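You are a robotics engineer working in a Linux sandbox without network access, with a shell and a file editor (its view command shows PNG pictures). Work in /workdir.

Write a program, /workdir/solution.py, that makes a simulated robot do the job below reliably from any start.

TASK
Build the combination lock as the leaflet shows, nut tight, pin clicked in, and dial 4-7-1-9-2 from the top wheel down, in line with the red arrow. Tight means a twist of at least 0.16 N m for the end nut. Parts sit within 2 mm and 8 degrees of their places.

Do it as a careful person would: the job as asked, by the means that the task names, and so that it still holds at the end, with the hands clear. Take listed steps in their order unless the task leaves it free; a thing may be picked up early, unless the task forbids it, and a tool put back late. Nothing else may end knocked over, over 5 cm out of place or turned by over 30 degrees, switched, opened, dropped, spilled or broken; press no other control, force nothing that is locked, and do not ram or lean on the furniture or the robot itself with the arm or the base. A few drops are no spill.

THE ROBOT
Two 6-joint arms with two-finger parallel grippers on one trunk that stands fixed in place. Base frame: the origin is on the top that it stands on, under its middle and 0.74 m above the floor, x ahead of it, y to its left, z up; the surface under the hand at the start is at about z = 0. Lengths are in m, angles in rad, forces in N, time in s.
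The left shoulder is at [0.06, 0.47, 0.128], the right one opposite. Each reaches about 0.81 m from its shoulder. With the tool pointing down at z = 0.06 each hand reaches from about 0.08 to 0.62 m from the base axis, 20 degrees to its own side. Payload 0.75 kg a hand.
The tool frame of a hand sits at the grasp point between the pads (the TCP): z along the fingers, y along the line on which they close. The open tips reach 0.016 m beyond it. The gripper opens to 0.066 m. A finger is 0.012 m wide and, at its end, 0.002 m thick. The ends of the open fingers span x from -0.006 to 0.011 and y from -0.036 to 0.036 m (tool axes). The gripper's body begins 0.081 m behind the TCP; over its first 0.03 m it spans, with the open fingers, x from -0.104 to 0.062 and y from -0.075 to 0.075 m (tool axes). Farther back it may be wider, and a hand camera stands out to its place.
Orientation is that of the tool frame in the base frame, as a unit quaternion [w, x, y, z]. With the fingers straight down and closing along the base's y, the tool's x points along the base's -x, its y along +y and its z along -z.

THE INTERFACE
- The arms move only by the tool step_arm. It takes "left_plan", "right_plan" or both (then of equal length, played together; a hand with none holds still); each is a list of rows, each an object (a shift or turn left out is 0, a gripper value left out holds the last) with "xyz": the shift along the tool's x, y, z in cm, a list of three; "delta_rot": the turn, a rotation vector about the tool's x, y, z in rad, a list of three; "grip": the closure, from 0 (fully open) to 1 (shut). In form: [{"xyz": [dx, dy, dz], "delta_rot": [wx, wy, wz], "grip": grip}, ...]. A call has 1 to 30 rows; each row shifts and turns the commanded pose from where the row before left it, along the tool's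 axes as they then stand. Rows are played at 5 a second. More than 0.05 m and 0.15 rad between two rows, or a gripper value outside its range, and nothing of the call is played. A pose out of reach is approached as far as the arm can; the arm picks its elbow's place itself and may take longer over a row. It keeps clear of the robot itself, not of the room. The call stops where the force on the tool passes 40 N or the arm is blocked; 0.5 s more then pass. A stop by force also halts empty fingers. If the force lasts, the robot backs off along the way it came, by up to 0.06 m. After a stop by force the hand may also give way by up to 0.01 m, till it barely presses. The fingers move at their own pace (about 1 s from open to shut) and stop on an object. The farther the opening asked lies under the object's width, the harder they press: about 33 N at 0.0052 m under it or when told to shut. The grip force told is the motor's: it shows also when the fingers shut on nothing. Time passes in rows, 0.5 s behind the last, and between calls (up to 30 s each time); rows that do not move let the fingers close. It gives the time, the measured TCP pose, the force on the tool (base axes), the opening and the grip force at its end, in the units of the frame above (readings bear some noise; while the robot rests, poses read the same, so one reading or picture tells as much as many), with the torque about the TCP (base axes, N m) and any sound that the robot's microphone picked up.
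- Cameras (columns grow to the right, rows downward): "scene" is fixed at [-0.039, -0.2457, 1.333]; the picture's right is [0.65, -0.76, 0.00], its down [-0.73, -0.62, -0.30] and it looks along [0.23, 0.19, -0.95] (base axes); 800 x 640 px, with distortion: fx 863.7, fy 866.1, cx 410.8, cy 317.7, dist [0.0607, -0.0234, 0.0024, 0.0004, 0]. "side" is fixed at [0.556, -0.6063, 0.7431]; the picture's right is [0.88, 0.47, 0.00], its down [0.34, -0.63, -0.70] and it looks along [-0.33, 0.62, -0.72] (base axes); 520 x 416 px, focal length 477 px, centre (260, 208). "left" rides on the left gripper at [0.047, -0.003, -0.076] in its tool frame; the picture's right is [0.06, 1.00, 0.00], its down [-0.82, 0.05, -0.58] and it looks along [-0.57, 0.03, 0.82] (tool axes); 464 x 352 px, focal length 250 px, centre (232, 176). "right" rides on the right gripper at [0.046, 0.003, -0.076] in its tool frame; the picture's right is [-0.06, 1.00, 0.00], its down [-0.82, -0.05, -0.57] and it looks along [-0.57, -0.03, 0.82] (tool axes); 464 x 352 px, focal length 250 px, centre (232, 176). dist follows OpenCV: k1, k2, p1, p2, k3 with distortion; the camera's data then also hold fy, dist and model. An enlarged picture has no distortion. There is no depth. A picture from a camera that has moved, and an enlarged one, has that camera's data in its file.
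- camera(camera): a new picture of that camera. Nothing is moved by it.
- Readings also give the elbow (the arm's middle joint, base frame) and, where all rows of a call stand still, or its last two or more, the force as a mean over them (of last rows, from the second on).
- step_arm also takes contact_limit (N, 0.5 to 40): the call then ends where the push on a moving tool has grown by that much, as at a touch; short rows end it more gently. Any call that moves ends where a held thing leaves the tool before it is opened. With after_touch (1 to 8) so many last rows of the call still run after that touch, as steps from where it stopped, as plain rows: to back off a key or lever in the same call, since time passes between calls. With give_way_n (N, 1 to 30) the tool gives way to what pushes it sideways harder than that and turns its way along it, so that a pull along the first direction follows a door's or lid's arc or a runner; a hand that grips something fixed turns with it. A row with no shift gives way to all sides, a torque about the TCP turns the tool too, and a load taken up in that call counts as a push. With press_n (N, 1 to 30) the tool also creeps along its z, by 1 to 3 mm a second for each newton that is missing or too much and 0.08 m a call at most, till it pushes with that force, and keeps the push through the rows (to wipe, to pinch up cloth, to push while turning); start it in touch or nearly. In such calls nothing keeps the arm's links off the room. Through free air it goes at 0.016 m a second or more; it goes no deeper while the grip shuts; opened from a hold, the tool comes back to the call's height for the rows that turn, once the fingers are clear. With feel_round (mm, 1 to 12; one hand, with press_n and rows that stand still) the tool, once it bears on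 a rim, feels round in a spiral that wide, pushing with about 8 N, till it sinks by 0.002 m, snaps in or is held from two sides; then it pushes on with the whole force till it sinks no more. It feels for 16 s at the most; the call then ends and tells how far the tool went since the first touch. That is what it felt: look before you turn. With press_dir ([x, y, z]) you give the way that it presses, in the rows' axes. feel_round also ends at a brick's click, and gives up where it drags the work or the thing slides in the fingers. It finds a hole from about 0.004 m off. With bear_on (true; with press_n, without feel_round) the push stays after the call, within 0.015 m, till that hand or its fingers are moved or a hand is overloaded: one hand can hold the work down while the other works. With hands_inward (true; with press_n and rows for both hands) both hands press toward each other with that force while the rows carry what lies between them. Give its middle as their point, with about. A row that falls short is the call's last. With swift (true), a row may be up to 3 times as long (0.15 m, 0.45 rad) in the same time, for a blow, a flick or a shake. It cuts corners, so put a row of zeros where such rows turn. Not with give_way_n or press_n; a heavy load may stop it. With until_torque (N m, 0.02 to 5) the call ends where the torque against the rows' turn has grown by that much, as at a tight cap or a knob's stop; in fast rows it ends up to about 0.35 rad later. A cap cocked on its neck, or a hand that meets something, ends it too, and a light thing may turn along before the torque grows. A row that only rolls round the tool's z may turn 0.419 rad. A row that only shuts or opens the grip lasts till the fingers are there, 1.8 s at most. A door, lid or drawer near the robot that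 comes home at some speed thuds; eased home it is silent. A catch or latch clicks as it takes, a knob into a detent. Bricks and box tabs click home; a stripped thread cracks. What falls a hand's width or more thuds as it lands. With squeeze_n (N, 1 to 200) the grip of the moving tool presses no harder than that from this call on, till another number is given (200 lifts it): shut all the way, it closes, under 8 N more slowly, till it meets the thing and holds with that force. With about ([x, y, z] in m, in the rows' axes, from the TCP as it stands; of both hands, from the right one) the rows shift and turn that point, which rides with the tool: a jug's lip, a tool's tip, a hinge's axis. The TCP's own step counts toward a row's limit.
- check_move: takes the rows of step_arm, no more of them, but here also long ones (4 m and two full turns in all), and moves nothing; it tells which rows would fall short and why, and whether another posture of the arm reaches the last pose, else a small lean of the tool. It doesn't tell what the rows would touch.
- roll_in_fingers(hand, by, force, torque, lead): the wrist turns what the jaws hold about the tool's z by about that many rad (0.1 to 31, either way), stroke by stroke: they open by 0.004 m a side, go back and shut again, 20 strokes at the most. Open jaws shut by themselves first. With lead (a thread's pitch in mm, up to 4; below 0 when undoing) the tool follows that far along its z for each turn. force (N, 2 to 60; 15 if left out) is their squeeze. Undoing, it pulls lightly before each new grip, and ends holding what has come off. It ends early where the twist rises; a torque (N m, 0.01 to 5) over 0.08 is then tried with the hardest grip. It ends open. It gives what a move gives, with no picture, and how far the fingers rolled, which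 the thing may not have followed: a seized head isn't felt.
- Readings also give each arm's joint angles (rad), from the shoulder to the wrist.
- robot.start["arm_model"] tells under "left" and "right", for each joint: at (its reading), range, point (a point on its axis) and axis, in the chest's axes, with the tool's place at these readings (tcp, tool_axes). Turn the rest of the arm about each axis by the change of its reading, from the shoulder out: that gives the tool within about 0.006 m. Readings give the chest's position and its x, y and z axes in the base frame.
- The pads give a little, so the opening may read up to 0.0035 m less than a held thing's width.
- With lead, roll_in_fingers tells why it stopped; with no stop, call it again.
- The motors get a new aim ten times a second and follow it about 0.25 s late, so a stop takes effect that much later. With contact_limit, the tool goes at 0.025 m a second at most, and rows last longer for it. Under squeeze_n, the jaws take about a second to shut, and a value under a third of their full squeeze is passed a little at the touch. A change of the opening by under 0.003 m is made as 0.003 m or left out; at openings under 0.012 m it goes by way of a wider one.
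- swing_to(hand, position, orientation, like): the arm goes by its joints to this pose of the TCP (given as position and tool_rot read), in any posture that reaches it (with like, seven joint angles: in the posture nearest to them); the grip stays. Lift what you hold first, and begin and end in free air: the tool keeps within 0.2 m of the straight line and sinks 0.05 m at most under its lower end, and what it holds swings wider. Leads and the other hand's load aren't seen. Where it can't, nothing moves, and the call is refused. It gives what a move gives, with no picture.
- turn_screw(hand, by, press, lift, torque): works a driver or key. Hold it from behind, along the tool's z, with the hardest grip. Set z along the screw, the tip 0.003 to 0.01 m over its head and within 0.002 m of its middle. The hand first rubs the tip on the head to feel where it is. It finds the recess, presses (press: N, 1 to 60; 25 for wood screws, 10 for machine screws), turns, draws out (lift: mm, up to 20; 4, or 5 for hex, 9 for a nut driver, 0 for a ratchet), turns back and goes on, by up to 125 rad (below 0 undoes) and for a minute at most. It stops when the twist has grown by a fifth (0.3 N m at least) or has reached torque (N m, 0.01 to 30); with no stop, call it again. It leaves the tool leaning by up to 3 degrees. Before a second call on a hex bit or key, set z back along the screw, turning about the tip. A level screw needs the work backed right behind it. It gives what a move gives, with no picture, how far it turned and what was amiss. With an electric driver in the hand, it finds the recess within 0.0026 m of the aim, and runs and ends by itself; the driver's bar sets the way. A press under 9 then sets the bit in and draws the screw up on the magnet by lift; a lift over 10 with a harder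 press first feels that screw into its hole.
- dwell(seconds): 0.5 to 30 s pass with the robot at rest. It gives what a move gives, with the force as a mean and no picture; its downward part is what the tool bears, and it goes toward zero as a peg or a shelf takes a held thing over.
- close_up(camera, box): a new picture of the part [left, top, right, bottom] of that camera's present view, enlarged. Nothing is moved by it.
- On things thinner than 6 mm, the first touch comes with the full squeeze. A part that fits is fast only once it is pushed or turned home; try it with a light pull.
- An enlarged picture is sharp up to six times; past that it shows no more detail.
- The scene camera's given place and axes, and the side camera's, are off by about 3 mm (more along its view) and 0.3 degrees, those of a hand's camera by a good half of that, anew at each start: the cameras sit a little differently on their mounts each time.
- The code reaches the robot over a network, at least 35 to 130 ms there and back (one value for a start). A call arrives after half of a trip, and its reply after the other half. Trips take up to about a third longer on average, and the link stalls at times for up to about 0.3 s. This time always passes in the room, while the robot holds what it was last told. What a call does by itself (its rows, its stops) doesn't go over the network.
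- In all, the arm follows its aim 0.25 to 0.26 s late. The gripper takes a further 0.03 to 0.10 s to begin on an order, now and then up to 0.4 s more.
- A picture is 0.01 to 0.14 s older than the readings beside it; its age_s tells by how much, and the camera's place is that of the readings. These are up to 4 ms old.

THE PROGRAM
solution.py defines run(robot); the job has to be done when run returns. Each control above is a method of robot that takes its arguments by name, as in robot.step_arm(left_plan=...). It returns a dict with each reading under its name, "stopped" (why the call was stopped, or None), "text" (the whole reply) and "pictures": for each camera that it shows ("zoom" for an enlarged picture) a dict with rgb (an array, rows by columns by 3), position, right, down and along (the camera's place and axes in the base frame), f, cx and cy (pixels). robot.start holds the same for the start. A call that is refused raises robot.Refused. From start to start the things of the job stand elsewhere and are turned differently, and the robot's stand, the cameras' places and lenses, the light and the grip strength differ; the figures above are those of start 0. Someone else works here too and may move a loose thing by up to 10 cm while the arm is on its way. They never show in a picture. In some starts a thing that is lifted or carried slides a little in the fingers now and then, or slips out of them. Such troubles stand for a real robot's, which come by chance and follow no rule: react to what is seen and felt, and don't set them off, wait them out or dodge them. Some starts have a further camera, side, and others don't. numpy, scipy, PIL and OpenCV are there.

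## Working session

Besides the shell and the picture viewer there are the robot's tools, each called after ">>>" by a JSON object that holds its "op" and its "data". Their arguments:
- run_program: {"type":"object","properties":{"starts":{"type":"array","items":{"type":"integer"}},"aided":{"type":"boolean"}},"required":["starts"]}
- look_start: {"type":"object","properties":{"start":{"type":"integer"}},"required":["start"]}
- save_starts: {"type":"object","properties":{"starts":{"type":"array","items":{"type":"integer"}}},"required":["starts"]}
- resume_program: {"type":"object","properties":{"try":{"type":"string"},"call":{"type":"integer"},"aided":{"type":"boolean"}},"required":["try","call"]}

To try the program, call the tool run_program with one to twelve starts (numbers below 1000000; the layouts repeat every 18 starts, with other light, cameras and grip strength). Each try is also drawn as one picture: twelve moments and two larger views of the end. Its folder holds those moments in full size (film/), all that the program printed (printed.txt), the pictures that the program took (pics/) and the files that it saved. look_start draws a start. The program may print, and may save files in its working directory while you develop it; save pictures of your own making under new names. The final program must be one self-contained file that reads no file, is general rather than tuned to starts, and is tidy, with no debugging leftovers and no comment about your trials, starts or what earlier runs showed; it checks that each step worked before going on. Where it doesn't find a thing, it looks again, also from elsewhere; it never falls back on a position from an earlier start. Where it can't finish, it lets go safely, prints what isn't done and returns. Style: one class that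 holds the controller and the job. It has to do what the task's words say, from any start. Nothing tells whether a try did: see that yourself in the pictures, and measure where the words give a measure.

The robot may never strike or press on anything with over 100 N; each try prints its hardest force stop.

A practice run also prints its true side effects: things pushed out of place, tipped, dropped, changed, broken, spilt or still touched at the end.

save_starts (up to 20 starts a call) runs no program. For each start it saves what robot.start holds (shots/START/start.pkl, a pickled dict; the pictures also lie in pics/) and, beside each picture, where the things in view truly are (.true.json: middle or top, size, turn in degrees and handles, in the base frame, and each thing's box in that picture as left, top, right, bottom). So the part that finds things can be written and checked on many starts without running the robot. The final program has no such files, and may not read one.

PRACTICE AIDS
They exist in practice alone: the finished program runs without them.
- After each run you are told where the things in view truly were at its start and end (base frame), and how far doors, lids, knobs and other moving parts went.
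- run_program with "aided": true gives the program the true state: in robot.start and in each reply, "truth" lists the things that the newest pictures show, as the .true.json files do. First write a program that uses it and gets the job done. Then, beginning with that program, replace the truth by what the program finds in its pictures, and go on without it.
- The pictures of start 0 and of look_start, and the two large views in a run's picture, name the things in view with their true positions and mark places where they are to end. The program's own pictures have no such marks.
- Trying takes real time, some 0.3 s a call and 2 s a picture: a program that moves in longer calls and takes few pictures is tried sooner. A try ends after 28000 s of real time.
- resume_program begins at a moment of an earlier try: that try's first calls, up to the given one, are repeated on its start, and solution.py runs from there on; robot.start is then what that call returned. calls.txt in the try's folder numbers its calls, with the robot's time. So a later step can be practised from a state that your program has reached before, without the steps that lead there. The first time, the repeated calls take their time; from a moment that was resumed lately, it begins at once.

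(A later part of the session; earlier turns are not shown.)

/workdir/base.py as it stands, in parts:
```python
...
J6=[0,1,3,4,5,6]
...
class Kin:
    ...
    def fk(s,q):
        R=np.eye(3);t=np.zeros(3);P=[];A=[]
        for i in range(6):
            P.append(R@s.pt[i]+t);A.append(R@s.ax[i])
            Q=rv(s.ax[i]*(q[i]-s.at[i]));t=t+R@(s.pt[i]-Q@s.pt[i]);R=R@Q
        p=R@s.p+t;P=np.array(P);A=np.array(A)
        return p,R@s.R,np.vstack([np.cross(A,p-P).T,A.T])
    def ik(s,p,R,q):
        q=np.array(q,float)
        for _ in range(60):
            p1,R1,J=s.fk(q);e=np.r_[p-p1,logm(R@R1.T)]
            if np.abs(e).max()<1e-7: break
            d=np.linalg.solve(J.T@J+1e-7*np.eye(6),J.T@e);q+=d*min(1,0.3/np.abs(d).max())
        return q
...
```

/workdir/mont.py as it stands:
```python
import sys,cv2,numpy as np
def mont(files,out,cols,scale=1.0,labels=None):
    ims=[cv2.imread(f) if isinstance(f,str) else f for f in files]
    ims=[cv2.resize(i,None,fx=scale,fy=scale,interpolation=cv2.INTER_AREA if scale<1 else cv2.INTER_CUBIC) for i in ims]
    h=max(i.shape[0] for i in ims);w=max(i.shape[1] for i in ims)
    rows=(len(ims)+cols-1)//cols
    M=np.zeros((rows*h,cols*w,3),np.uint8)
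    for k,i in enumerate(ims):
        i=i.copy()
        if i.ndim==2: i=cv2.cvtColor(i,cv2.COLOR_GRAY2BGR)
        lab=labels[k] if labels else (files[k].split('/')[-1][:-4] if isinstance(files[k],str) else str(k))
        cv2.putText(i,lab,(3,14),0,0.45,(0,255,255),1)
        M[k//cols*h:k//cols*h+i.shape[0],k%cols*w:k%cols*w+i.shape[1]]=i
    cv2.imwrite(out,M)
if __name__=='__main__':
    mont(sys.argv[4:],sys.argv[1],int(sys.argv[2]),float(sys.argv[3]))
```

```bash
cd /workdir; cat > an1.py <<'EOF'
from base import *
st=pickle.load(open('shots/0/start.pkl','rb'));K=Kin(st['arm_model']['right'],np.array([0,0,.128]))
L=pickle.load(open('runs/004_start0/log.pkl','rb'));h='right'
M=[e for e in L if e[0]=='move' and e[1]==h]
for i in list(range(0,16))+list(range(37,62,2))+list(range(190,208)):
    e=M[i];s=e[3];qr=np.array(s[h+'_joint angles'])[J6];qc=K.ik(*e[2],qr)
    print(i,((qc-qr)*1e3).round(0),((np.array(s[h+'_position'])-e[2][0])*1e3).round(1),((K.fk(qr)[0]-s[h+'_position'])*1e3).round(1),s[h+'_elbow'],s[h+'_contact_force'],s[h+'_wrist_torque'])
EOF
python3 an1.py
```

```text
0 [  6. -10.  24.  -1. -22.   6.] [ 2.3 -1.1  1.8] [ 0.3 -0.1  0.5] [0.1809, -0.282, 0.3361] [-6.8, -12.4, -3.9] [0.06, -0.04, 0.11]
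1 [  8. -13.  30.  -1. -24.   5.] [ 3.7 -1.   1.9] [ 0.3 -0.1  0.6] [0.182, -0.2811, 0.336] [-4.7, -7.6, -0.7] [-0.08, 0.07, 0.1]
2 [  8. -13.  30.  -1. -22.   1.] [ 4.1 -0.5  2. ] [ 0.1 -0.2  0.5] [0.181, -0.2812, 0.3361] [-0.2, -1.6, 0.9] [-0.1, 0.09, 0.08]
3 [  5. -15.  26.   4. -15.  -1.] [3.7 0.3 0.7] [ 0.3 -0.1 -0.4] [0.1801, -0.2798, 0.3361] [3.8, 5.2, 2.9] [-0.05, 0.1, 0.02]
4 [  5. -15.  24.   4. -13.  -1.] [ 4.2 -0.   0.1] [-0.2  0.2 -0.4] [0.1801, -0.2798, 0.3361] [3.2, 3.9, 2.1] [-0.07, 0.12, 0.0]
5 [  3. -15.  23.   4. -13.  -1.] [ 3.3  0.2 -0.6] [-0.2  0.4 -0. ] [0.1789, -0.28, 0.3361] [5.0, 6.7, 3.2] [0.01, 0.09, 0.09]
6 [  4. -15.  21.   4. -12.  -1.] [ 3.8 -0.  -0.7] [-0.4  0.2 -0.5] [0.179, -0.279, 0.3362] [4.0, 4.6, 2.8] [-0.07, 0.06, 0.1]
7 [  4. -15.  19.   4. -12.  -2.] [ 3.7 -0.5 -1.5] [-0.5  0.4 -0.3] [0.179, -0.279, 0.3362] [5.2, 7.5, 2.9] [-0.08, 0.1, 0.12]
8 [  4. -15.  19.   4. -12.  -2.] [ 3.4 -0.  -1.6] [-0.1 -0.1 -0.2] [0.1778, -0.2789, 0.3349] [4.4, 4.9, 1.8] [-0.1, 0.06, 0.13]
9 [  3. -15.  19.   4. -12.  -2.] [ 3.1  0.  -1.6] [-0.3  0.1 -0.2] [0.1778, -0.2789, 0.3349] [4.1, 4.2, 1.9] [-0.11, 0.05, -0.06]
10 [  5. -15.  16.   4.  -6.  -2.] [ 3.8  0.1 -2.4] [ 0.3  0.1 -0.3] [0.1778, -0.2789, 0.3349] [3.7, 3.3, 1.2] [0.02, 0.02, 0.0]
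11 [  3. -15.  16.   4.  -8.  -2.] [ 3.2 -0.1 -2.5] [-0.3  0.4 -0.2] [0.1769, -0.2782, 0.3349] [-0.6, -2.6, -1.1] [0.09, -0.04, 0.02]
12 [  3. -15.  16.   4.  -8.  -2.] [ 2.8  0.5 -2.6] [ 0.1 -0.1 -0.1] [0.1769, -0.2782, 0.3349] [3.3, 4.4, 2.8] [-0.09, 0.03, 0.06]
13 [  1. -15.  10.   4.  -5.  -2.] [ 1.8  0.6 -4. ] [-0.1 -0.2 -0.5] [0.1769, -0.2782, 0.3349] [5.7, 8.4, 3.2] [-0.09, 0.09, 0.05]
14 [ -1. -15.  10.   4.  -5.  -2.] [ 1.   1.2 -4. ] [-0.1 -0.2 -0.5] [0.1769, -0.2782, 0.3349] [1.8, 3.8, 0.7] [0.04, -0.01, -0.03]
15 [ -3. -15.  10.   4.  -5.  -2.] [ 0.2  1.8 -4. ] [-0.2 -0.3 -0.5] [0.1769, -0.2782, 0.3349] [0.7, 0.2, 0.0] [-0.04, -0.01, -0.07]
37 [  2. -13.   5.   4.  -6.  -2.] [ 1.9 -1.  -5.5] [-0.3  0.2  0.5] [0.1809, -0.281, 0.336] [1.8, 1.5, -0.3] [0.06, -0.16, 0.01]
39 [ 2. -9.  5.  4. -3. -2.] [ 2.  -0.4 -3.3] [-0.1 -0.   0.4] [0.1809, -0.281, 0.336] [4.8, 6.9, 2.0] [-0.11, 0.02, 0.02]
41 [ 2. -5.  5.  4. -6. -2.] [ 1.4 -0.9 -1.2] [ 0.1 -0.   0.4] [0.1809, -0.281, 0.336] [-6.6, -10.1, -3.2] [0.08, -0.08, 0.0]
43 [ 2. -1.  5.  3. -3. -2.] [ 1.7 -0.3  0.9] [-0.1 -0.1  0.4] [0.1809, -0.281, 0.336] [1.9, 2.5, 2.8] [-0.14, 0.02, 0.02]
45 [ 2.  3. -4.  3.  6. -2.] [ 1.6 -0.1  0.4] [-0.1 -0.3  0.2] [0.1809, -0.281, 0.336] [2.5, 3.8, 2.7] [-0.12, -0.01, -0.02]
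47 [ 2.  1. -2. -1. -5. -2.] [ 0.1 -1.3  0.5] [-0.2 -0.2 -0.3] [0.182, -0.28, 0.335] [-6.6, -9.8, -1.0] [-0.08, -0.07, 0.02]
49 [ 2.  4. -2.  3. -5. -2.] [ 0.6 -1.6  1.9] [ 0.  -0.3 -0.1] [0.1818, -0.2799, 0.3341] [-3.1, -4.5, -0.4] [-0.04, 0.11, 0.02]
51 [ 2.  0. -2.  3. -8. -2.] [ 0.2 -2.3 -0.2] [ 0.1 -0.1 -0.1] [0.1818, -0.2799, 0.3341] [-5.5, -8.8, -1.3] [-0.03, 0.04, 0.03]
53 [ 2. -4.  0.  3. -8. -2.] [ 0.4 -1.9 -2. ] [ 0.1 -0.1  0.2] [0.1818, -0.2799, 0.3341] [-3.3, -5.6, -1.6] [0.11, -0.12, -0.01]
55 [ 2. -8.  7.  3. -5. -2.] [ 1.5 -0.4 -2. ] [0.2 0.1 0.3] [0.1818, -0.2799, 0.3341] [3.2, 5.3, 2.2] [-0.1, 0.11, 0.05]
57 [  2. -12.   7.   3.  -8.  -2.] [ 1.2 -1.  -4.1] [0.1 0.2 0.3] [0.1818, -0.2799, 0.3341] [-1.3, -3.5, -1.5] [0.15, -0.02, 0.05]
59 [  2. -16.   7.   4.  -8.  -2.] [ 1.3 -0.9 -6.2] [0.3 0.  0.3] [0.1818, -0.2799, 0.3341] [-1.0, -1.3, -2.4] [0.11, 0.0, 0.01]
61 [  2. -20.   7.   3.  -5.  -2.] [ 1.3  0.1 -8.5] [ 0.5 -0.2  0.5] [0.1818, -0.2799, 0.3341] [4.2, 7.5, 1.1] [-0.12, 0.01, -0.06]
190 [  2. -12.   5.  -2.  -6.   5.] [ 0.3 -0.2 -4. ] [ 0.2 -0.  -0.4] [0.1811, -0.2812, 0.336] [-1.7, -2.4, -0.2] [-0.02, 0.09, 0.13]
191 [  2. -12.   5.  -2.  -6.  10.] [ 0.4 -0.2 -4. ] [ 0.1 -0.  -0.4] [0.1811, -0.2812, 0.336] [-1.1, -3.2, -1.7] [-0.07, 0.1, 0.12]
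192 [  2. -12.   3.  -1.   1.  10.] [ 1.   0.6 -4.1] [ 0.3 -0.1 -1. ] [0.1811, -0.2812, 0.336] [3.2, 4.3, 1.0] [0.05, -0.04, 0.12]
193 [  2. -12.   2.  -1.   1.   3.] [ 0.8  0.2 -4.6] [ 0.3  0.2 -0.8] [0.1811, -0.2812, 0.336] [6.3, 9.0, 2.6] [-0.06, 0.02, 0.09]
194 [  2. -12.   2.  -1.   1.   8.] [ 0.8  0.2 -4.6] [ 0.3  0.2 -0.8] [0.1811, -0.2812, 0.336] [2.9, 5.9, 0.5] [-0.06, 0.05, 0.1]
195 [  2. -12.   2.  -1.  -1.  11.] [ 0.8  0.2 -5.2] [ 0.1 -0.2 -0.2] [0.1811, -0.2812, 0.336] [6.1, 8.6, 2.7] [-0.07, 0.01, 0.14]
196 [  2. -12.   0.  -1.  -5.   4.] [ 0.  -0.8 -5.1] [ 0.3 -0.2 -0.8] [0.1811, -0.2812, 0.336] [-1.0, -1.6, -1.6] [0.11, -0.06, 0.11]
197 [  2. -12.   0.  -1.  -5.   9.] [ 0.  -0.8 -5.1] [ 0.3 -0.2 -0.8] [0.1811, -0.2812, 0.336] [-0.6, -2.0, -0.7] [-0.01, -0.02, 0.12]
198 [  2. -12.   0.  -1.  -5.   4.] [ 0.  -0.8 -5.1] [ 0.3 -0.2 -0.8] [0.1811, -0.2812, 0.336] [-0.3, -3.9, -2.6] [0.11, -0.11, 0.11]
199 [  2. -12.   0.  -1.  -1.  -1.] [ 0.5 -0.3 -5.1] [ 0.2  0.  -0.8] [0.1811, -0.2812, 0.336] [3.1, 6.5, 1.2] [-0.05, 0.11, -0.02]
200 [  2. -12.   0.  -1.  -5.  -3.] [ 0.1 -1.  -5.1] [ 0.2  0.  -0.8] [0.1811, -0.2812, 0.336] [-5.1, -6.9, -3.6] [0.11, -0.1, -0.09]
201 [  2. -12.   0.  -1.   1.  -8.] [ 0.8  0.2 -5.4] [ 0.1 -0.1 -0.6] [0.1811, -0.2812, 0.336] [4.8, 6.9, 2.4] [-0.12, 0.11, -0.08]
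202 [  2. -12.   0.  -1.   1. -13.] [ 0.9  0.3 -5.4] [ 0.  -0.2 -0.6] [0.1811, -0.2812, 0.336] [4.4, 6.0, 2.3] [-0.06, 0.1, -0.1]
203 [  2. -12.   0.  -1.  -1.  -5.] [ 0.7  0.  -5.4] [ 0.  -0.3 -0.5] [0.1811, -0.2812, 0.336] [-0.6, -2.2, -1.7] [0.08, -0.1, -0.07]
204 [  2. -12.   0.  -1.  -1. -10.] [ 0.7  0.  -5.4] [ 0.  -0.3 -0.5] [0.1811, -0.2812, 0.336] [-1.2, -1.1, -0.8] [0.08, -0.09, -0.14]
205 [  2. -12.   0.  -1.  -3.  -5.] [ 0.5 -0.3 -5.4] [ 0.  -0.3 -0.5] [0.1811, -0.2812, 0.336] [-1.9, -1.5, -2.3] [0.1, -0.05, -0.14]
206 [  2. -12.   0.  -1.  -3. -10.] [ 0.5 -0.3 -5.4] [ 0.  -0.3 -0.5] [0.1811, -0.2812, 0.336] [-0.8, -1.8, -1.1] [0.08, -0.08, -0.1]
207 [  2. -12.   0.   1.   1.  -6.] [ 1.   0.4 -5.4] [ 0.3 -0.6 -0.6] [0.1811, -0.2812, 0.336] [0.7, 1.1, 0.8] [0.08, -0.05, -0.1]
```

```bash
cd /workdir; python3 - <<'EOF'
from mont import mont
import pickle,cv2,numpy as np
L=pickle.load(open('runs/005_start0/log.pkl','rb'))
P=[e for e in L if e[0]=='pic']
sel=[e for e in P if e[2] not in('full','lock')]
def g(a): return (255*(a/255.)**0.6).astype(np.uint8)
ims=[g(sel[k][3]['rgb'][70:290,120:340,::-1]) for k in(3,5,1,17,23,13)]
lk=[e for e in P if e[2]=='lock']
mont(ims,'v/a.png',3,2.4)
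mont([g(sel[k][3]['rgb'][...,::-1]) for k in(27,29)]+[g(P[-5][3]['rgb'][...,::-1]),g(lk[17][3]['rgb'][...,::-1])],'v/b.png',2,1.6)
EOF
```

```text
(no output)
```

View /workdir/v/a.png

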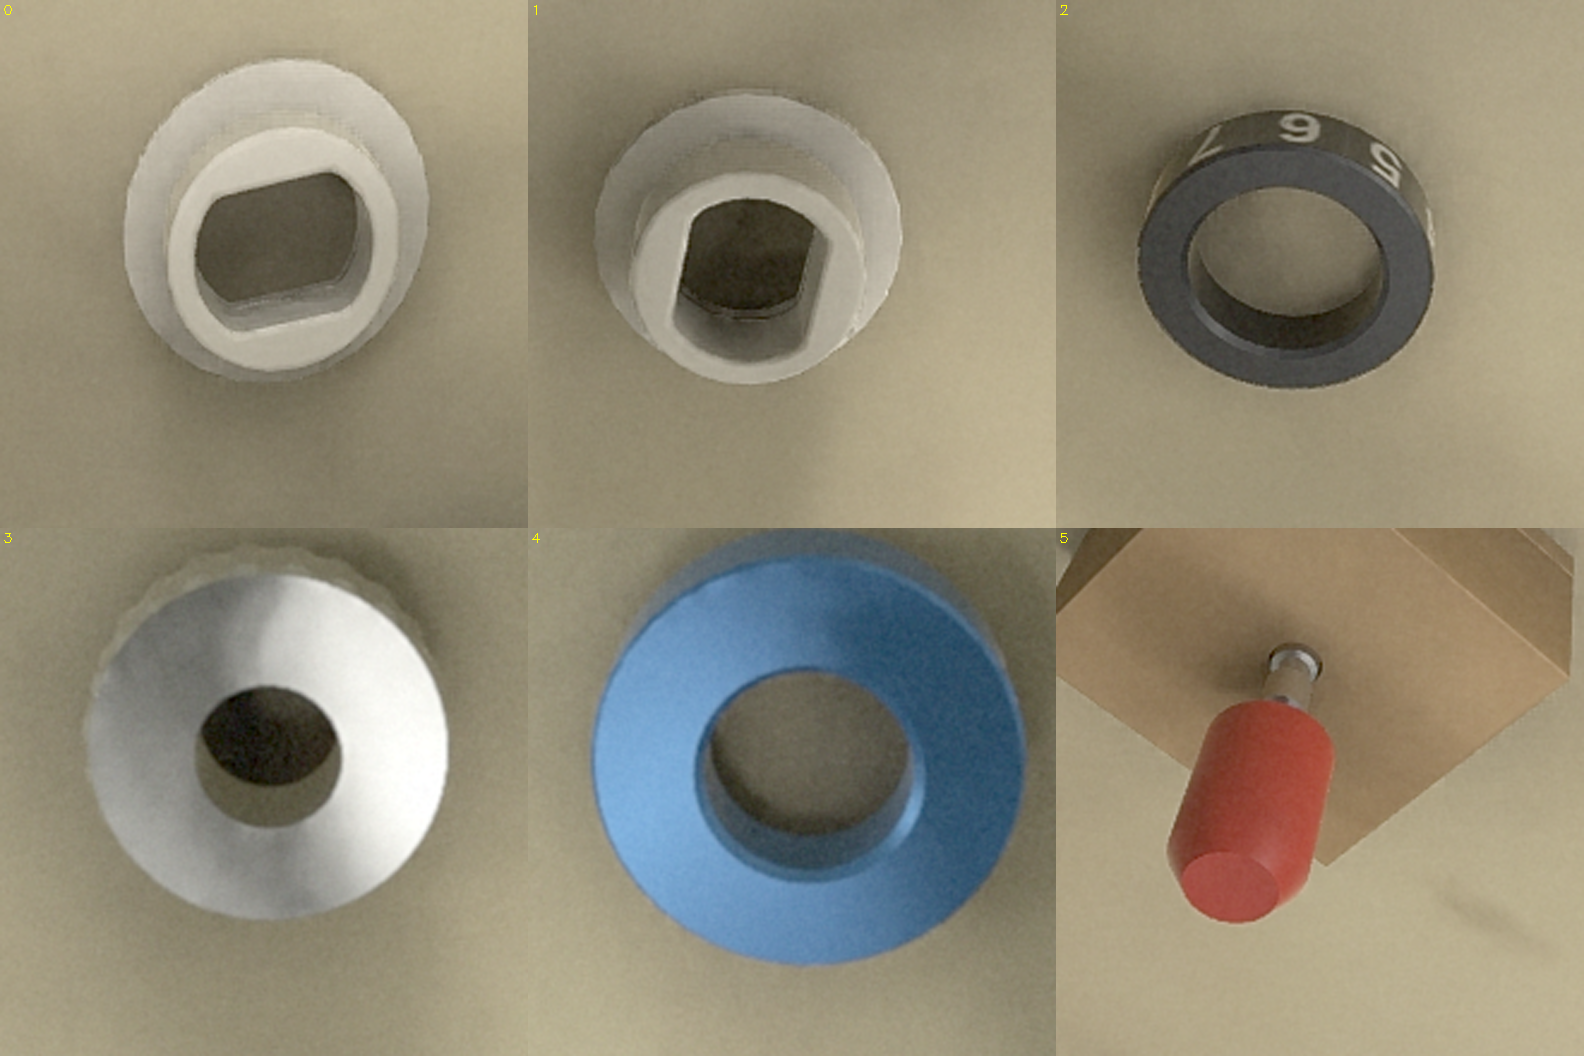

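View /workdir/v/b.png

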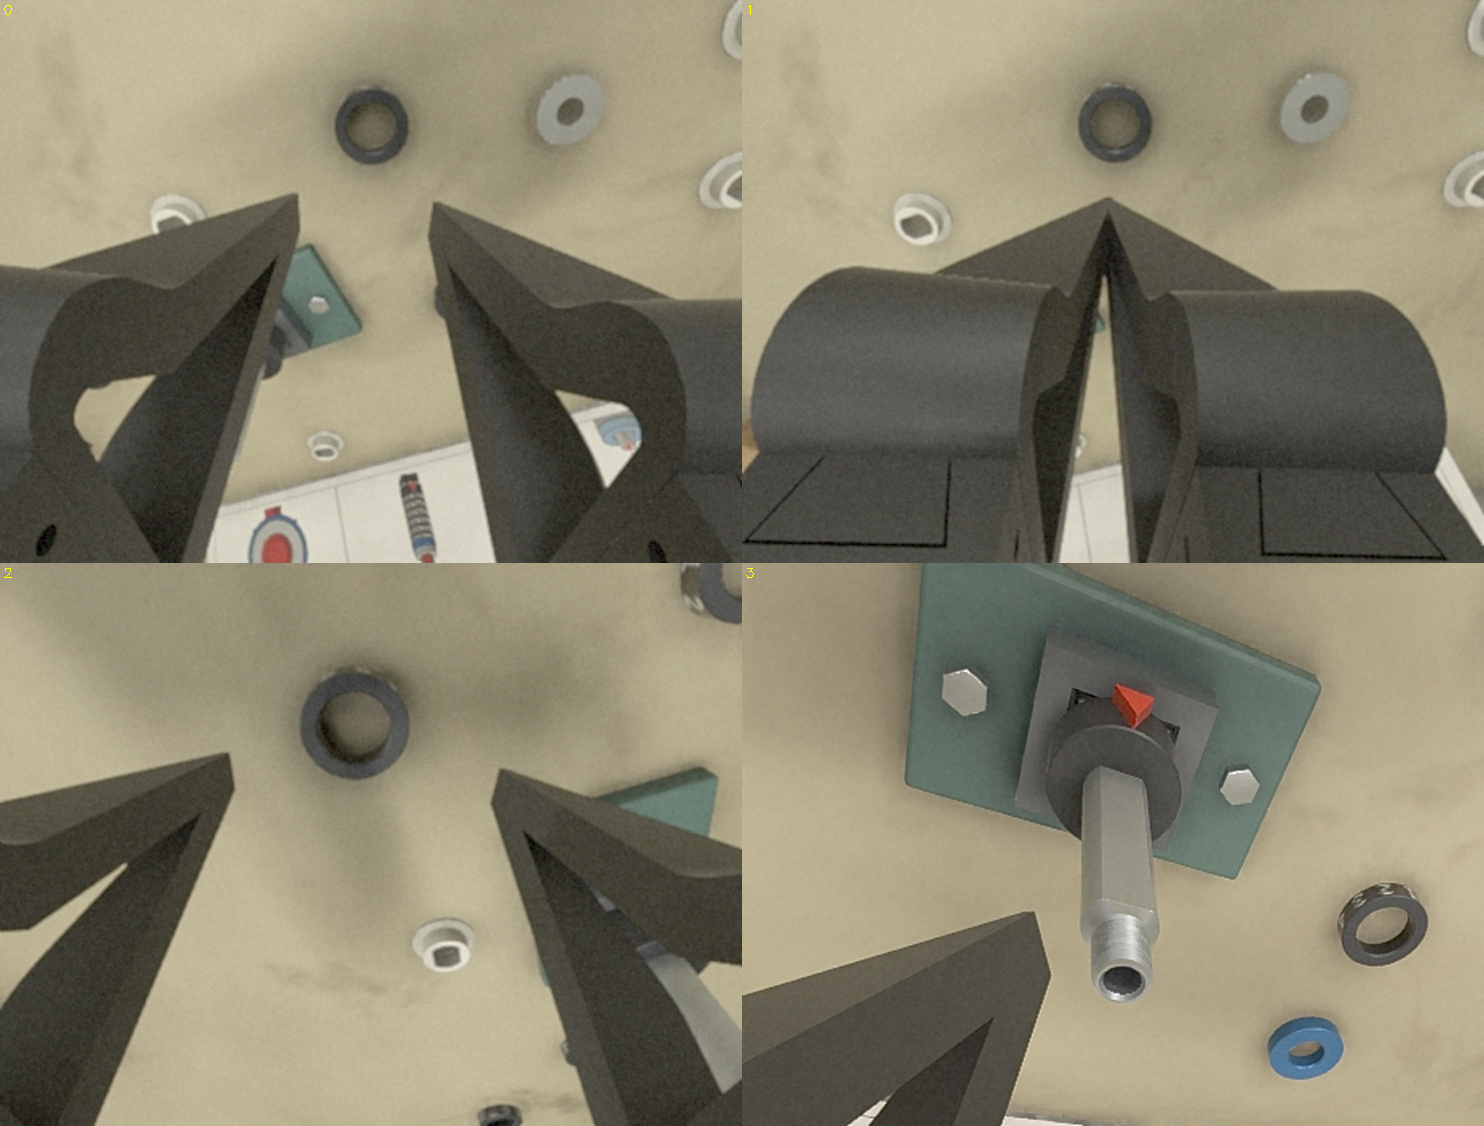

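```bash
cd /workdir; cat > vis.py <<'EOF'
import cv2
import numpy as np
from types import SimpleNamespace as Record
from scipy.spatial.transform import Rotation

MM = 1e-3
X_AXIS, Y_AXIS, Z_AXIS = np.eye(3)


# ---------------------------------------------------------------- poses (4 x 4 matrices)

def turn(vector):
    return cv2.Rodrigues(np.asarray(vector, float))[0]


def turn_vector(matrix):
    return Rotation.from_matrix(matrix).as_rotvec()


def pose(position=(0, 0, 0), axes=None):
    result = np.eye(4)
    result[:3, 3] = position
    if axes is not None:
        result[:3, :3] = axes
    return result


def upright(position, yaw=0.0):
    return pose(position, turn([0, 0, yaw]))


def invert(frame):
    return pose(-frame[:3, :3].T @ frame[:3, 3], frame[:3, :3].T)


def carry(frame, points):
    return np.asarray(points) @ frame[:3, :3].T + frame[:3, 3]


def nudge(frame, step):
    """Shifts a frame and turns it about its own origin, both along the parent's axes."""
    return pose(frame[:3, 3] + step[:3], turn(step[3:]) @ frame[:3, :3])


def offset(goal, frame):
    """The nudge that takes frame to goal."""
    return np.r_[goal[:3, 3] - frame[:3, 3], turn_vector(goal[:3, :3] @ frame[:3, :3].T)]


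def yaw_of(frame):
    return np.arctan2(frame[1, 0] - frame[0, 1], frame[0, 0] + frame[1, 1])


def wrap(angle, period=2 * np.pi):
    return (angle + period / 2) % period - period / 2


def unit(vectors):
    return vectors / (np.linalg.norm(vectors, axis=-1, keepdims=True) + 1e-12)


# ---------------------------------------------------------------- pictures

def make_view(picture):
    axes = np.array([picture["right"], picture["down"], picture["along"]], float).T
    rgb = np.asarray(picture["rgb"])
    return Record(rgb=rgb, frame=pose(picture["position"], Rotation.from_matrix(axes).as_matrix()),
                  focal=np.array([picture["f"], picture.get("fy", picture["f"])], float),
                  centre=np.array([picture["cx"], picture["cy"]], float) - 0.5,
                  dist=picture.get("dist"), size=np.array(rgb.shape[1::-1]),
                  tone=cv2.GaussianBlur(np.sqrt(rgb.astype(np.float32) + 4), (0, 0), 0.8),
                  free=np.ones(rgb.shape[:2], np.uint8))


def project(view, points):
    local = (np.asarray(points) - view.frame[:3, 3]) @ view.frame[:3, :3]
    xy = local[..., :2] / np.maximum(local[..., 2:], 1e-3)
    if view.dist is not None:
        k1, k2, p1, p2, k3 = view.dist
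        x, y = xy[..., 0], xy[..., 1]
        rr = np.minimum(x * x + y * y, 1.0)
        gain = 1 + rr * (k1 + rr * (k2 + rr * k3))
        xy = np.stack([x * gain + 2 * p1 * x * y + p2 * (rr + 2 * x * x),
                       y * gain + p1 * (rr + 2 * y * y) + 2 * p2 * x * y], -1)
    return xy * view.focal + view.centre


def sample(image, pixels):
    grid = np.asarray(pixels, np.float32)
    flat = grid.reshape(len(grid), -1, 2)
    values = cv2.remap(image, flat, None, cv2.INTER_LINEAR, borderMode=cv2.BORDER_REPLICATE)
    return values.reshape(grid.shape[:-1] + image.shape[2:])


def in_sight(view, pixels, margin=2):
    inside = np.all((pixels > margin) & (pixels < view.size - 1 - margin), axis=-1)
    cells = np.clip(np.round(pixels).astype(int), 0, view.size - 1)
    return inside & (view.free[cells[..., 1], cells[..., 0]] > 0)


# ---------------------------------------------------------------- edge models
# A shape has curves (rows of point and tangent) and solids that hide them; sizes are given in mm.

def circle(radius, z, count=48, start=0.0, end=2 * np.pi):
    angle = start + (np.arange(count) + 0.5) * (end - start) / count
    c, s, zero = np.cos(angle), np.sin(angle), np.zeros(count)
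    return np.c_[radius * c * MM, radius * s * MM, zero + z * MM, -s, c, zero]


def line(a, b, count=10):
    a, b = np.array(a, float), np.array(b, float)
    share = (np.arange(count)[:, None] + 0.5) / count
    return np.c_[(a + (b - a) * share) * MM, np.tile(unit(b - a), (count, 1))]


def rectangle(half_x, half_y, z, count=10):
    corners = [(half_x, half_y, z), (-half_x, half_y, z), (-half_x, -half_y, z), (half_x, -half_y, z)]
    return np.vstack([line(corners[i - 1], corners[i], count) for i in range(4)])


def double_d(radius, half_flat, z, count=14):
    """Outline of a round with flats that face +x and -x."""
    y, angle = np.sqrt(radius ** 2 - half_flat ** 2) - 0.7, np.arccos(half_flat / radius) + 0.1
    return np.vstack([line((half_flat, -y, z), (half_flat, y, z), count),
                      line((-half_flat, -y, z), (-half_flat, y, z), count),
                      circle(radius, z, count, angle, np.pi - angle),
                      circle(radius, z, count, -angle, angle - np.pi)])


def flanks(eye, radius, z0, z1, count=6):
    """The two outline edges of an upright cylinder seen from eye."""
    bearing, distance = np.arctan2(eye[1], eye[0]), np.hypot(eye[0], eye[1]) / MM
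    if distance < 1.3 * radius:
        return np.zeros((0, 6))
    half = np.arccos(radius / distance)
    spots = [(radius * np.cos(a), radius * np.sin(a)) for a in (bearing - half, bearing + half)]
    return np.vstack([line((*xy, z0), (*xy, z1), count) for xy in spots])


def tube(inner, outer, z0, z1):
    def holds(x, y, z):
        rr = x * x + y * y
        return (rr >= inner ** 2) & (rr < outer ** 2) & (z > z0) & (z < z1)
    return holds


def block(half_x, half_y, z0, z1):
    return lambda x, y, z: (abs(x) < half_x) & (abs(y) < half_y) & (z > z0) & (z < z1)


RAY_STEPS = np.r_[np.geomspace(0.5, 12, 14), np.arange(15, 125, 4)]


def unhidden(curves, solids, eye):
    rays = curves[:, None, :3] / MM + unit(eye - curves[:, :3])[:, None] * RAY_STEPS[:, None]
    hidden = np.zeros(len(curves), bool)
    for solid in solids:
        hidden |= solid(rays[..., 0], rays[..., 1], rays[..., 2]).any(1)
    return ~hidden


def outline(view, shape, frame):
    """A shape's visible edge points: where they lie on it, their pixels and their normals."""
    eye = carry(invert(frame), view.frame[:3, 3])
    curves, solids = shape(eye)
    curves = curves[unhidden(curves, solids, eye)]
    pixels = project(view, carry(frame, curves[:, :3]))
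    along = unit(project(view, carry(frame, curves[:, :3] + 1e-4 * curves[:, 3:])) - pixels)
    return curves[:, :3], pixels, along[:, ::-1] * [1, -1]


def find_edges(view, pixels, normals, width):
    """The nearest strong edge along each normal: its offset in pixels and its strength."""
    steps = np.arange(-width - 1, width + 1.01, 0.5)
    grid = (pixels[:, None, None] + normals[:, None, None] * steps[:, None, None]
            + (normals[:, ::-1] * [1, -1])[:, None, None] * np.array([-1.5, 0, 1.5])[:, None])
    profile = sample(view.tone, grid).mean(2)
    slope = np.linalg.norm(profile[:, 2:] - profile[:, :-2], axis=2)
    before, here, after = slope[:, :-2], slope[:, 1:-1], slope[:, 2:]
    peaks = np.where((here >= before) & (here > after), here, 0)
    best = np.argmax(np.sqrt(peaks) * np.exp(-0.5 * (steps[2:-2] / width) ** 2), 1)
    rows = np.arange(len(pixels))
    a, b, c = before[rows, best], here[rows, best], after[rows, best]
    shift = np.clip(0.5 * (a - c) / np.minimum(a - 2 * b + c, -1e-6), -0.5, 0.5)
    return steps[2:-2][best] + 0.5 * shift, peaks[rows, best]


def pixel_jacobian(view, points, origin, normals):
    """Change of each edge's offset, in pixels, with a nudge about origin."""
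    local = (points - view.frame[:3, 3]) @ view.frame[:3, :3]
    scaled = normals * view.focal / local[:, 2:]
    pull = np.c_[scaled, -np.sum(scaled * local[:, :2], 1) / local[:, 2]] @ view.frame[:3, :3].T
    return np.c_[pull, np.cross(points - origin, pull)]


def fit_shape(views, shape, start, spread, prior=None, widths=(7, 5, 4, 3, 2.5, 2, 2)):
    """Fits a shape's pose to the edges in views; spread is the prior's deviation or covariance."""
    prior = start if prior is None else prior
    spread = np.asarray(spread, float)
    stiffness = np.diag(spread ** -2) if spread.ndim == 1 else np.linalg.inv(spread)
    frame = start
    for width in widths:
        rows, misses, weights = [np.zeros((0, 6))], [[]], [[]]
        for view in views:
            points, pixels, normals = outline(view, shape, frame)
            seen = in_sight(view, pixels)
            if seen.any():
                miss, strength = find_edges(view, pixels[seen], normals[seen], width)
                rows.append(pixel_jacobian(view, carry(frame, points[seen]), frame[:3, 3], normals[seen]))
                misses.append(miss)
                weights.append(np.clip((strength - 0.1) / 0.3, 0, 1))
        rows, misses, weights = np.vstack(rows), np.concatenate(misses), np.concatenate(weights)
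        step, pull = np.zeros(6), offset(prior, frame)
        for _ in range(4):
            trust = weights / (1 + ((misses - rows @ step) / (0.3 * width)) ** 2) ** 2
            information = rows.T @ (rows * trust[:, None]) + stiffness
            step = np.linalg.solve(information, rows.T @ (trust * misses) + stiffness @ pull)
        frame = nudge(frame, step)
    agree = weights * (abs(misses - rows @ step) < 1.2)
    return Record(frame=frame, covariance=np.linalg.inv(information), count=len(misses),
                  support=agree.sum() / max(len(misses), 20))


def edge_field(view, shrink):
    """Edge strength across each of twelve directions, in a picture made smaller by shrink."""
    small = cv2.resize(view.tone, None, fx=1 / shrink, fy=1 / shrink, interpolation=cv2.INTER_AREA)
    free = cv2.resize(view.free, small.shape[1::-1], interpolation=cv2.INTER_NEAREST)
    gx, gy = (cv2.Sobel(small, cv2.CV_32F, *order, scale=1 / 8) for order in ((1, 0), (0, 1)))
    xx, xy, yy = (gx * gx).sum(2), (gx * gy).sum(2), (gy * gy).sum(2)
    strength = np.sqrt(xx + yy)
    direction = np.arctan2(2 * xy, xx - yy)
    level = strength ** 2 / (strength ** 2 + 0.25 ** 2) * free
    return [cv2.GaussianBlur(level * (np.exp(5 * (np.cos(direction - np.pi * k / 6) - 1)) - 0.18),
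                             (0, 0), 0.8).astype(np.float32) for k in range(12)]


def search_shape(view, shape, frames, reach, shrink=2):
    """Slides each candidate pose across the picture by up to reach (m); returns the best and its score."""
    field = edge_field(view, shrink)
    depth = carry(invert(view.frame), frames[0][:3, 3])[2]
    span = int(np.clip(reach / depth * view.focal[0] / shrink, 2, 120))
    padded = [np.pad(layer, 2 * span + 1) for layer in field]
    best_score, best = -1.0, frames[0]
    for frame in frames:
        _, pixels, normals = outline(view, shape, frame)
        cells = np.round((pixels + 0.5) / shrink - 0.5).astype(int) + span + 1
        layers = np.round(np.arctan2(normals[:, 1], normals[:, 0]) / (np.pi / 12)).astype(int) % 12
        usable = np.all((cells >= 0) & (cells < np.array(padded[0].shape[::-1]) - 2 * span), 1)
        total = np.zeros((2 * span + 1,) * 2, np.float32)
        for (x, y), layer in zip(cells[usable], layers[usable]):
            total += padded[layer][y:y + 2 * span + 1, x:x + 2 * span + 1]
        y, x = np.unravel_index(total.argmax(), total.shape)
        score = total[y, x] / max(len(cells), 1)
        if score > best_score:
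            local = carry(invert(view.frame), frame[:3, 3])
            shift = np.r_[(np.array([x, y]) - span) * shrink / view.focal * local[2], 0]
            swing = view.frame[:3, :3] @ np.cross(unit(local), unit(local + shift))
            best_score, best = score, nudge(frame, np.r_[view.frame[:3, :3] @ shift, swing])
    return best, best_score
EOF
cat > dbg.py <<'EOF'
from vis import *
import pickle,glob,json
from mont import mont
np.set_printoptions(precision=3,suppress=True,linewidth=200)
def draw(view,items,scale=2,crop=None):
    im=(255*(view.rgb[...,::-1]/255.)**0.65).astype(np.uint8);im=cv2.resize(im,None,fx=scale,fy=scale,interpolation=cv2.INTER_CUBIC)
    im[cv2.resize(view.free,None,fx=scale,fy=scale,interpolation=0)==0,0]=110
    allp=[]
    for k,(shape,frame) in enumerate(items):
        _,px,_=outline(view,shape,frame);allp.append(px)
        for p in px: cv2.circle(im,tuple(np.round(np.clip(((p+.5)*scale-.5)*16,-1e6,1e6)).astype(int)),14,[(0,0,255),(0,255,0),(255,0,255),(0,255,255)][k%4],-1,cv2.LINE_AA,4)
    if crop:
        c=((allp[0].min(0)+allp[0].max(0))/2*scale);im=cv2.getRectSubPix(im,(crop,crop),tuple(np.round(c).tolist()))
    return im
def calibrate(obs,mk,dims,free,it=6,widths=(5,4,3,2,2,2)):
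    """obs: list of [view,frame]; mk(dims)->shape. Joint fit of dims and poses."""
    for w in widths:
        H=np.eye(len(free))*0.05;g=np.zeros(len(free));st=[]
        for o in obs:
            v,F=o;eye=carry(invert(F),v.frame[:3,3]);C,S=mk(dims)(eye);vis=unhidden(C,S,eye)
            P=carry(F,C[vis,:3]);px=project(v,P);al=unit(project(v,carry(F,C[vis,:3]+1e-4*C[vis,3:]))-px);n=al[:,::-1]*[1,-1]
            ok=in_sight(v,px);m,s=find_edges(v,px,n,w);W=ok*np.clip((s-.1)/.3,0,1)/(1+(m/(.3*w))**2)**2
            A=pixel_jacobian(v,P,F[:3,3],n);B=[]
            for k in free:
                d=dict(dims);d[k]+=0.01;B.append(np.sum((project(v,carry(F,mk(d)(eye)[0][vis,:3]))-px)*n,1)/0.01)
            B=np.array(B).T;Ai=np.linalg.inv(A.T@(A*W[:,None])+np.diag([1e4]*3+[1e3]*3));AB=A.T@(B*W[:,None]);Am=A.T@(W*m)
            H+=B.T@(B*W[:,None])-AB.T@Ai@AB;g+=B.T@(W*m)-AB.T@Ai@Am;st.append((Ai,AB,Am))
        x=np.linalg.solve(H,g)
        for k,dx in zip(free,x): dims[k]+=dx
        for o,(Ai,AB,Am) in zip(obs,st): o[1]=nudge(o[1],Ai@(Am-AB@x))
    sd=np.sqrt(np.diag(np.linalg.inv(H)))
    print(' '.join(f'{k}={dims[k]:.2f}({s:.2f})' for k,s in zip(free,sd)))
EOF
cat > cal1.py <<'EOF'
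from dbg import *
L=pickle.load(open('runs/005_start0/log.pkl','rb'))
P=[e for e in L if e[0]=='pic']
def slab(eye,hx,hy,z1,b,count=16):
    out=[]
    for n,h,t,l in((X_AXIS,hx,Y_AXIS,hy),(-X_AXIS,hx,Y_AXIS,hy),(Y_AXIS,hy,X_AXIS,hx),(-Y_AXIS,hy,X_AXIS,hx)):
        near=eye@n/MM>h
        c=n*(h-b)+Z_AXIS*(b if near else z1-b);d=eye/MM-c;m=unit(n*d[2]-Z_AXIS*(d@n));c=c+b*m
        out.append(line(c-t*(l-4),c+t*(l-4),count))
    return np.vstack(out)
def mk(d):
    def shape(eye):
        C=[slab(eye,d['px'],d['py'],d['pz'],d['pb']),rectangle(d['s'],d['s'],d['sz']),circle(d['br'],d['bz'],32),circle(d['hr'],d['tz'],24),circle(d['tr'],d['tz']-d['tc'],24),
           flanks(eye,d['sr'],46,96,12),flanks(eye,d['thr'],105,113,4),double_d(d['sr'],d['sf'],d['bz'],6),double_d(d['sr'],d['sf'],d['shz'],6),
           line((-d['ax'],-d['aw'],d['az0']),(-d['ax'],0,d['az1']),6),line((-d['ax'],d['aw'],d['az0']),(-d['ax'],0,d['az1']),6),line((-d['ax'],-d['aw'],d['az0']),(-d['ax'],d['aw'],d['az0']),6)]
        S=[block(d['s']-.3,d['s']-.3,0,d['sz']-.1),tube(0,d['br']-.3,0,d['bz']-.1),lambda x,y,z:tube(0,d['sr']-.3,0,d['shz']-.1)(x,y,z)&(abs(x)<d['sf']-.3),tube(0,d['tr']-.3,0,d['tz']-d['tc']-.1)]
        return np.vstack(C),S
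    return shape
d=dict(px=34,py=52,pz=8,pb=1.5,s=23.5,sz=22,br=17,bz=42,hr=3.6,tz=115,tr=5.5,tc=0.6,sr=8,thr=5.7,sf=6,shz=99,ax=20,aw=5,az0=28,az1=41)
if __name__=='__main__':
    obs=[];ims=[]
    for e in [e for e in P if e[2]=='lock'][:29]:
        v=make_view(e[3]);F0=upright([0.368,-0.03,0])
        F,sc=search_shape(v,mk(d),[nudge(F0,np.r_[0,0,z,0,0,a]) for a in(0,.03,.06,-.03) for z in(0,-.007,.007)],0.03,3)
        f=fit_shape([v],mk(d),F,[.01]*3+[.08]*3,widths=(10,8,7,5,4,3))
        print('%.2f %.2f'%(sc,f.support),offset(f.frame,F0)*[1e3,1e3,1e3,57.3,57.3,57.3]);obs.append([v,f.frame])
    for k in range(3): calibrate(obs,mk,d,[k for k in d if k not in('tz',)])
    pickle.dump((d,[o[1] for o in obs]),open('v/lockcal.pkl','wb'))
    mont([draw(v,[(mk(d),F)],2,640) for v,F in [obs[k] for k in(0,3,8,10,17,18)]],'v/a.png',3,1)
EOF
time python3 cal1.py
```

```text
0.33 0.66 [ 7.902  2.719 -2.382  0.185 -2.128 -3.125]
0.33 0.78 [ 5.091  0.992 -0.567  0.213 -2.372 -3.286]
0.35 0.77 [ 5.259  2.378 -2.327  0.31  -1.844 -3.301]
0.30 0.69 [ 4.656  3.488 -3.072  0.357 -1.414 -3.383]
0.34 0.69 [ 8.908  1.908 -3.244  0.43  -1.233 -3.28 ]
0.30 0.68 [ 5.45   0.484 -0.969  0.108 -1.432 -3.194]
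0.35 0.76 [ 6.4    0.639 -2.593  0.473 -1.942 -3.061]
0.35 0.76 [ 5.779  1.256 -1.347  0.208 -2.31  -3.338]
0.35 0.73 [ 7.875  2.519 -2.118 -0.146 -2.135 -3.272]
0.30 0.63 [ 6.364  4.556 -2.763 -0.596 -1.597 -3.42 ]
0.33 0.76 [ 4.034  4.558 -1.743  0.859 -1.43  -2.804]
0.31 0.76 [ 4.122  5.145 -2.101  1.079 -1.291 -2.711]
0.25 0.79 [ 2.857  4.923 -2.306  1.076 -1.224 -3.052]
0.32 0.65 [ 3.463  3.756 -2.294  1.315 -1.067 -2.643]
0.34 0.63 [ 4.24   6.249 -4.972  1.041 -0.292 -2.753]
0.33 0.72 [ 4.654  7.172 -5.696  0.918 -0.187 -2.86 ]
0.30 0.76 [ 2.586  3.172 -1.316  1.195 -1.26  -3.002]
0.35 0.76 [ 1.498  3.59  -1.607  0.973 -1.56  -3.113]
0.37 0.76 [ 5.202  3.768 -0.587  0.818 -1.55  -2.905]
0.34 0.72 [ 5.196  4.845 -1.369  0.419 -1.072 -2.871]
0.21 0.51 [ 8.958  1.015 -4.713  0.159 -2.59  -3.15 ]
0.30 0.73 [ 8.763  0.632 -2.577 -0.182 -2.483 -3.182]
0.32 0.78 [ 6.578  0.965 -2.228 -0.154 -2.501 -3.468]
0.35 0.69 [ 8.338 -1.044 -2.204 -0.047 -2.308 -3.18 ]
0.36 0.70 [ 7.285  1.708 -5.25   0.128 -1.756 -3.453]
0.22 0.42 [ 9.52  -1.1   -2.696 -0.045 -1.905 -3.274]
0.30 0.69 [10.586  0.604 -3.476 -0.009 -2.29  -3.219]
0.22 0.50 [ 9.656  0.016 -2.202 -0.304 -2.747 -3.173]
0.33 0.74 [ 9.655  0.428 -2.356 -0.74  -2.596 -3.295]
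px=34.32(0.25) py=52.50(0.40) pz=8.70(1.88) pb=1.49(1.25) s=22.58(0.18) sz=22.40(0.79) br=17.08(0.14) bz=41.55(0.62) hr=3.63(0.03) tr=5.86(0.05) tc=0.99(0.07) sr=8.05(0.07) thr=5.86(0.06) sf=6.09(0.06) shz=98.73(0.15) ax=20.59(0.16) aw=4.84(0.22) az0=27.59(0.87) az1=41.02(0.71)
px=34.04(0.25) py=52.11(0.39) pz=10.90(1.82) pb=2.58(1.21) s=22.42(0.17) sz=23.44(0.77) br=16.86(0.13) bz=42.76(0.60) hr=3.61(0.03) tr=5.84(0.05) tc=1.03(0.07) sr=8.01(0.06) thr=5.83(0.05) sf=6.08(0.05) shz=98.89(0.15) ax=20.43(0.16) aw=5.24(0.17) az0=27.02(0.78) az1=41.61(0.70)
px=33.95(0.24) py=51.97(0.38) pz=11.83(1.81) pb=3.17(1.20) s=22.36(0.17) sz=23.82(0.76) br=16.75(0.13) bz=43.19(0.59) hr=3.60(0.03) tr=5.83(0.05) tc=1.03(0.06) sr=8.00(0.06) thr=5.82(0.05) sf=6.08(0.05) shz=98.95(0.15) ax=20.37(0.16) aw=5.24(0.17) az0=27.34(0.77) az1=41.77(0.69)
real	0m9.781s
user	0m9.582s
sys	0m0.295s
```

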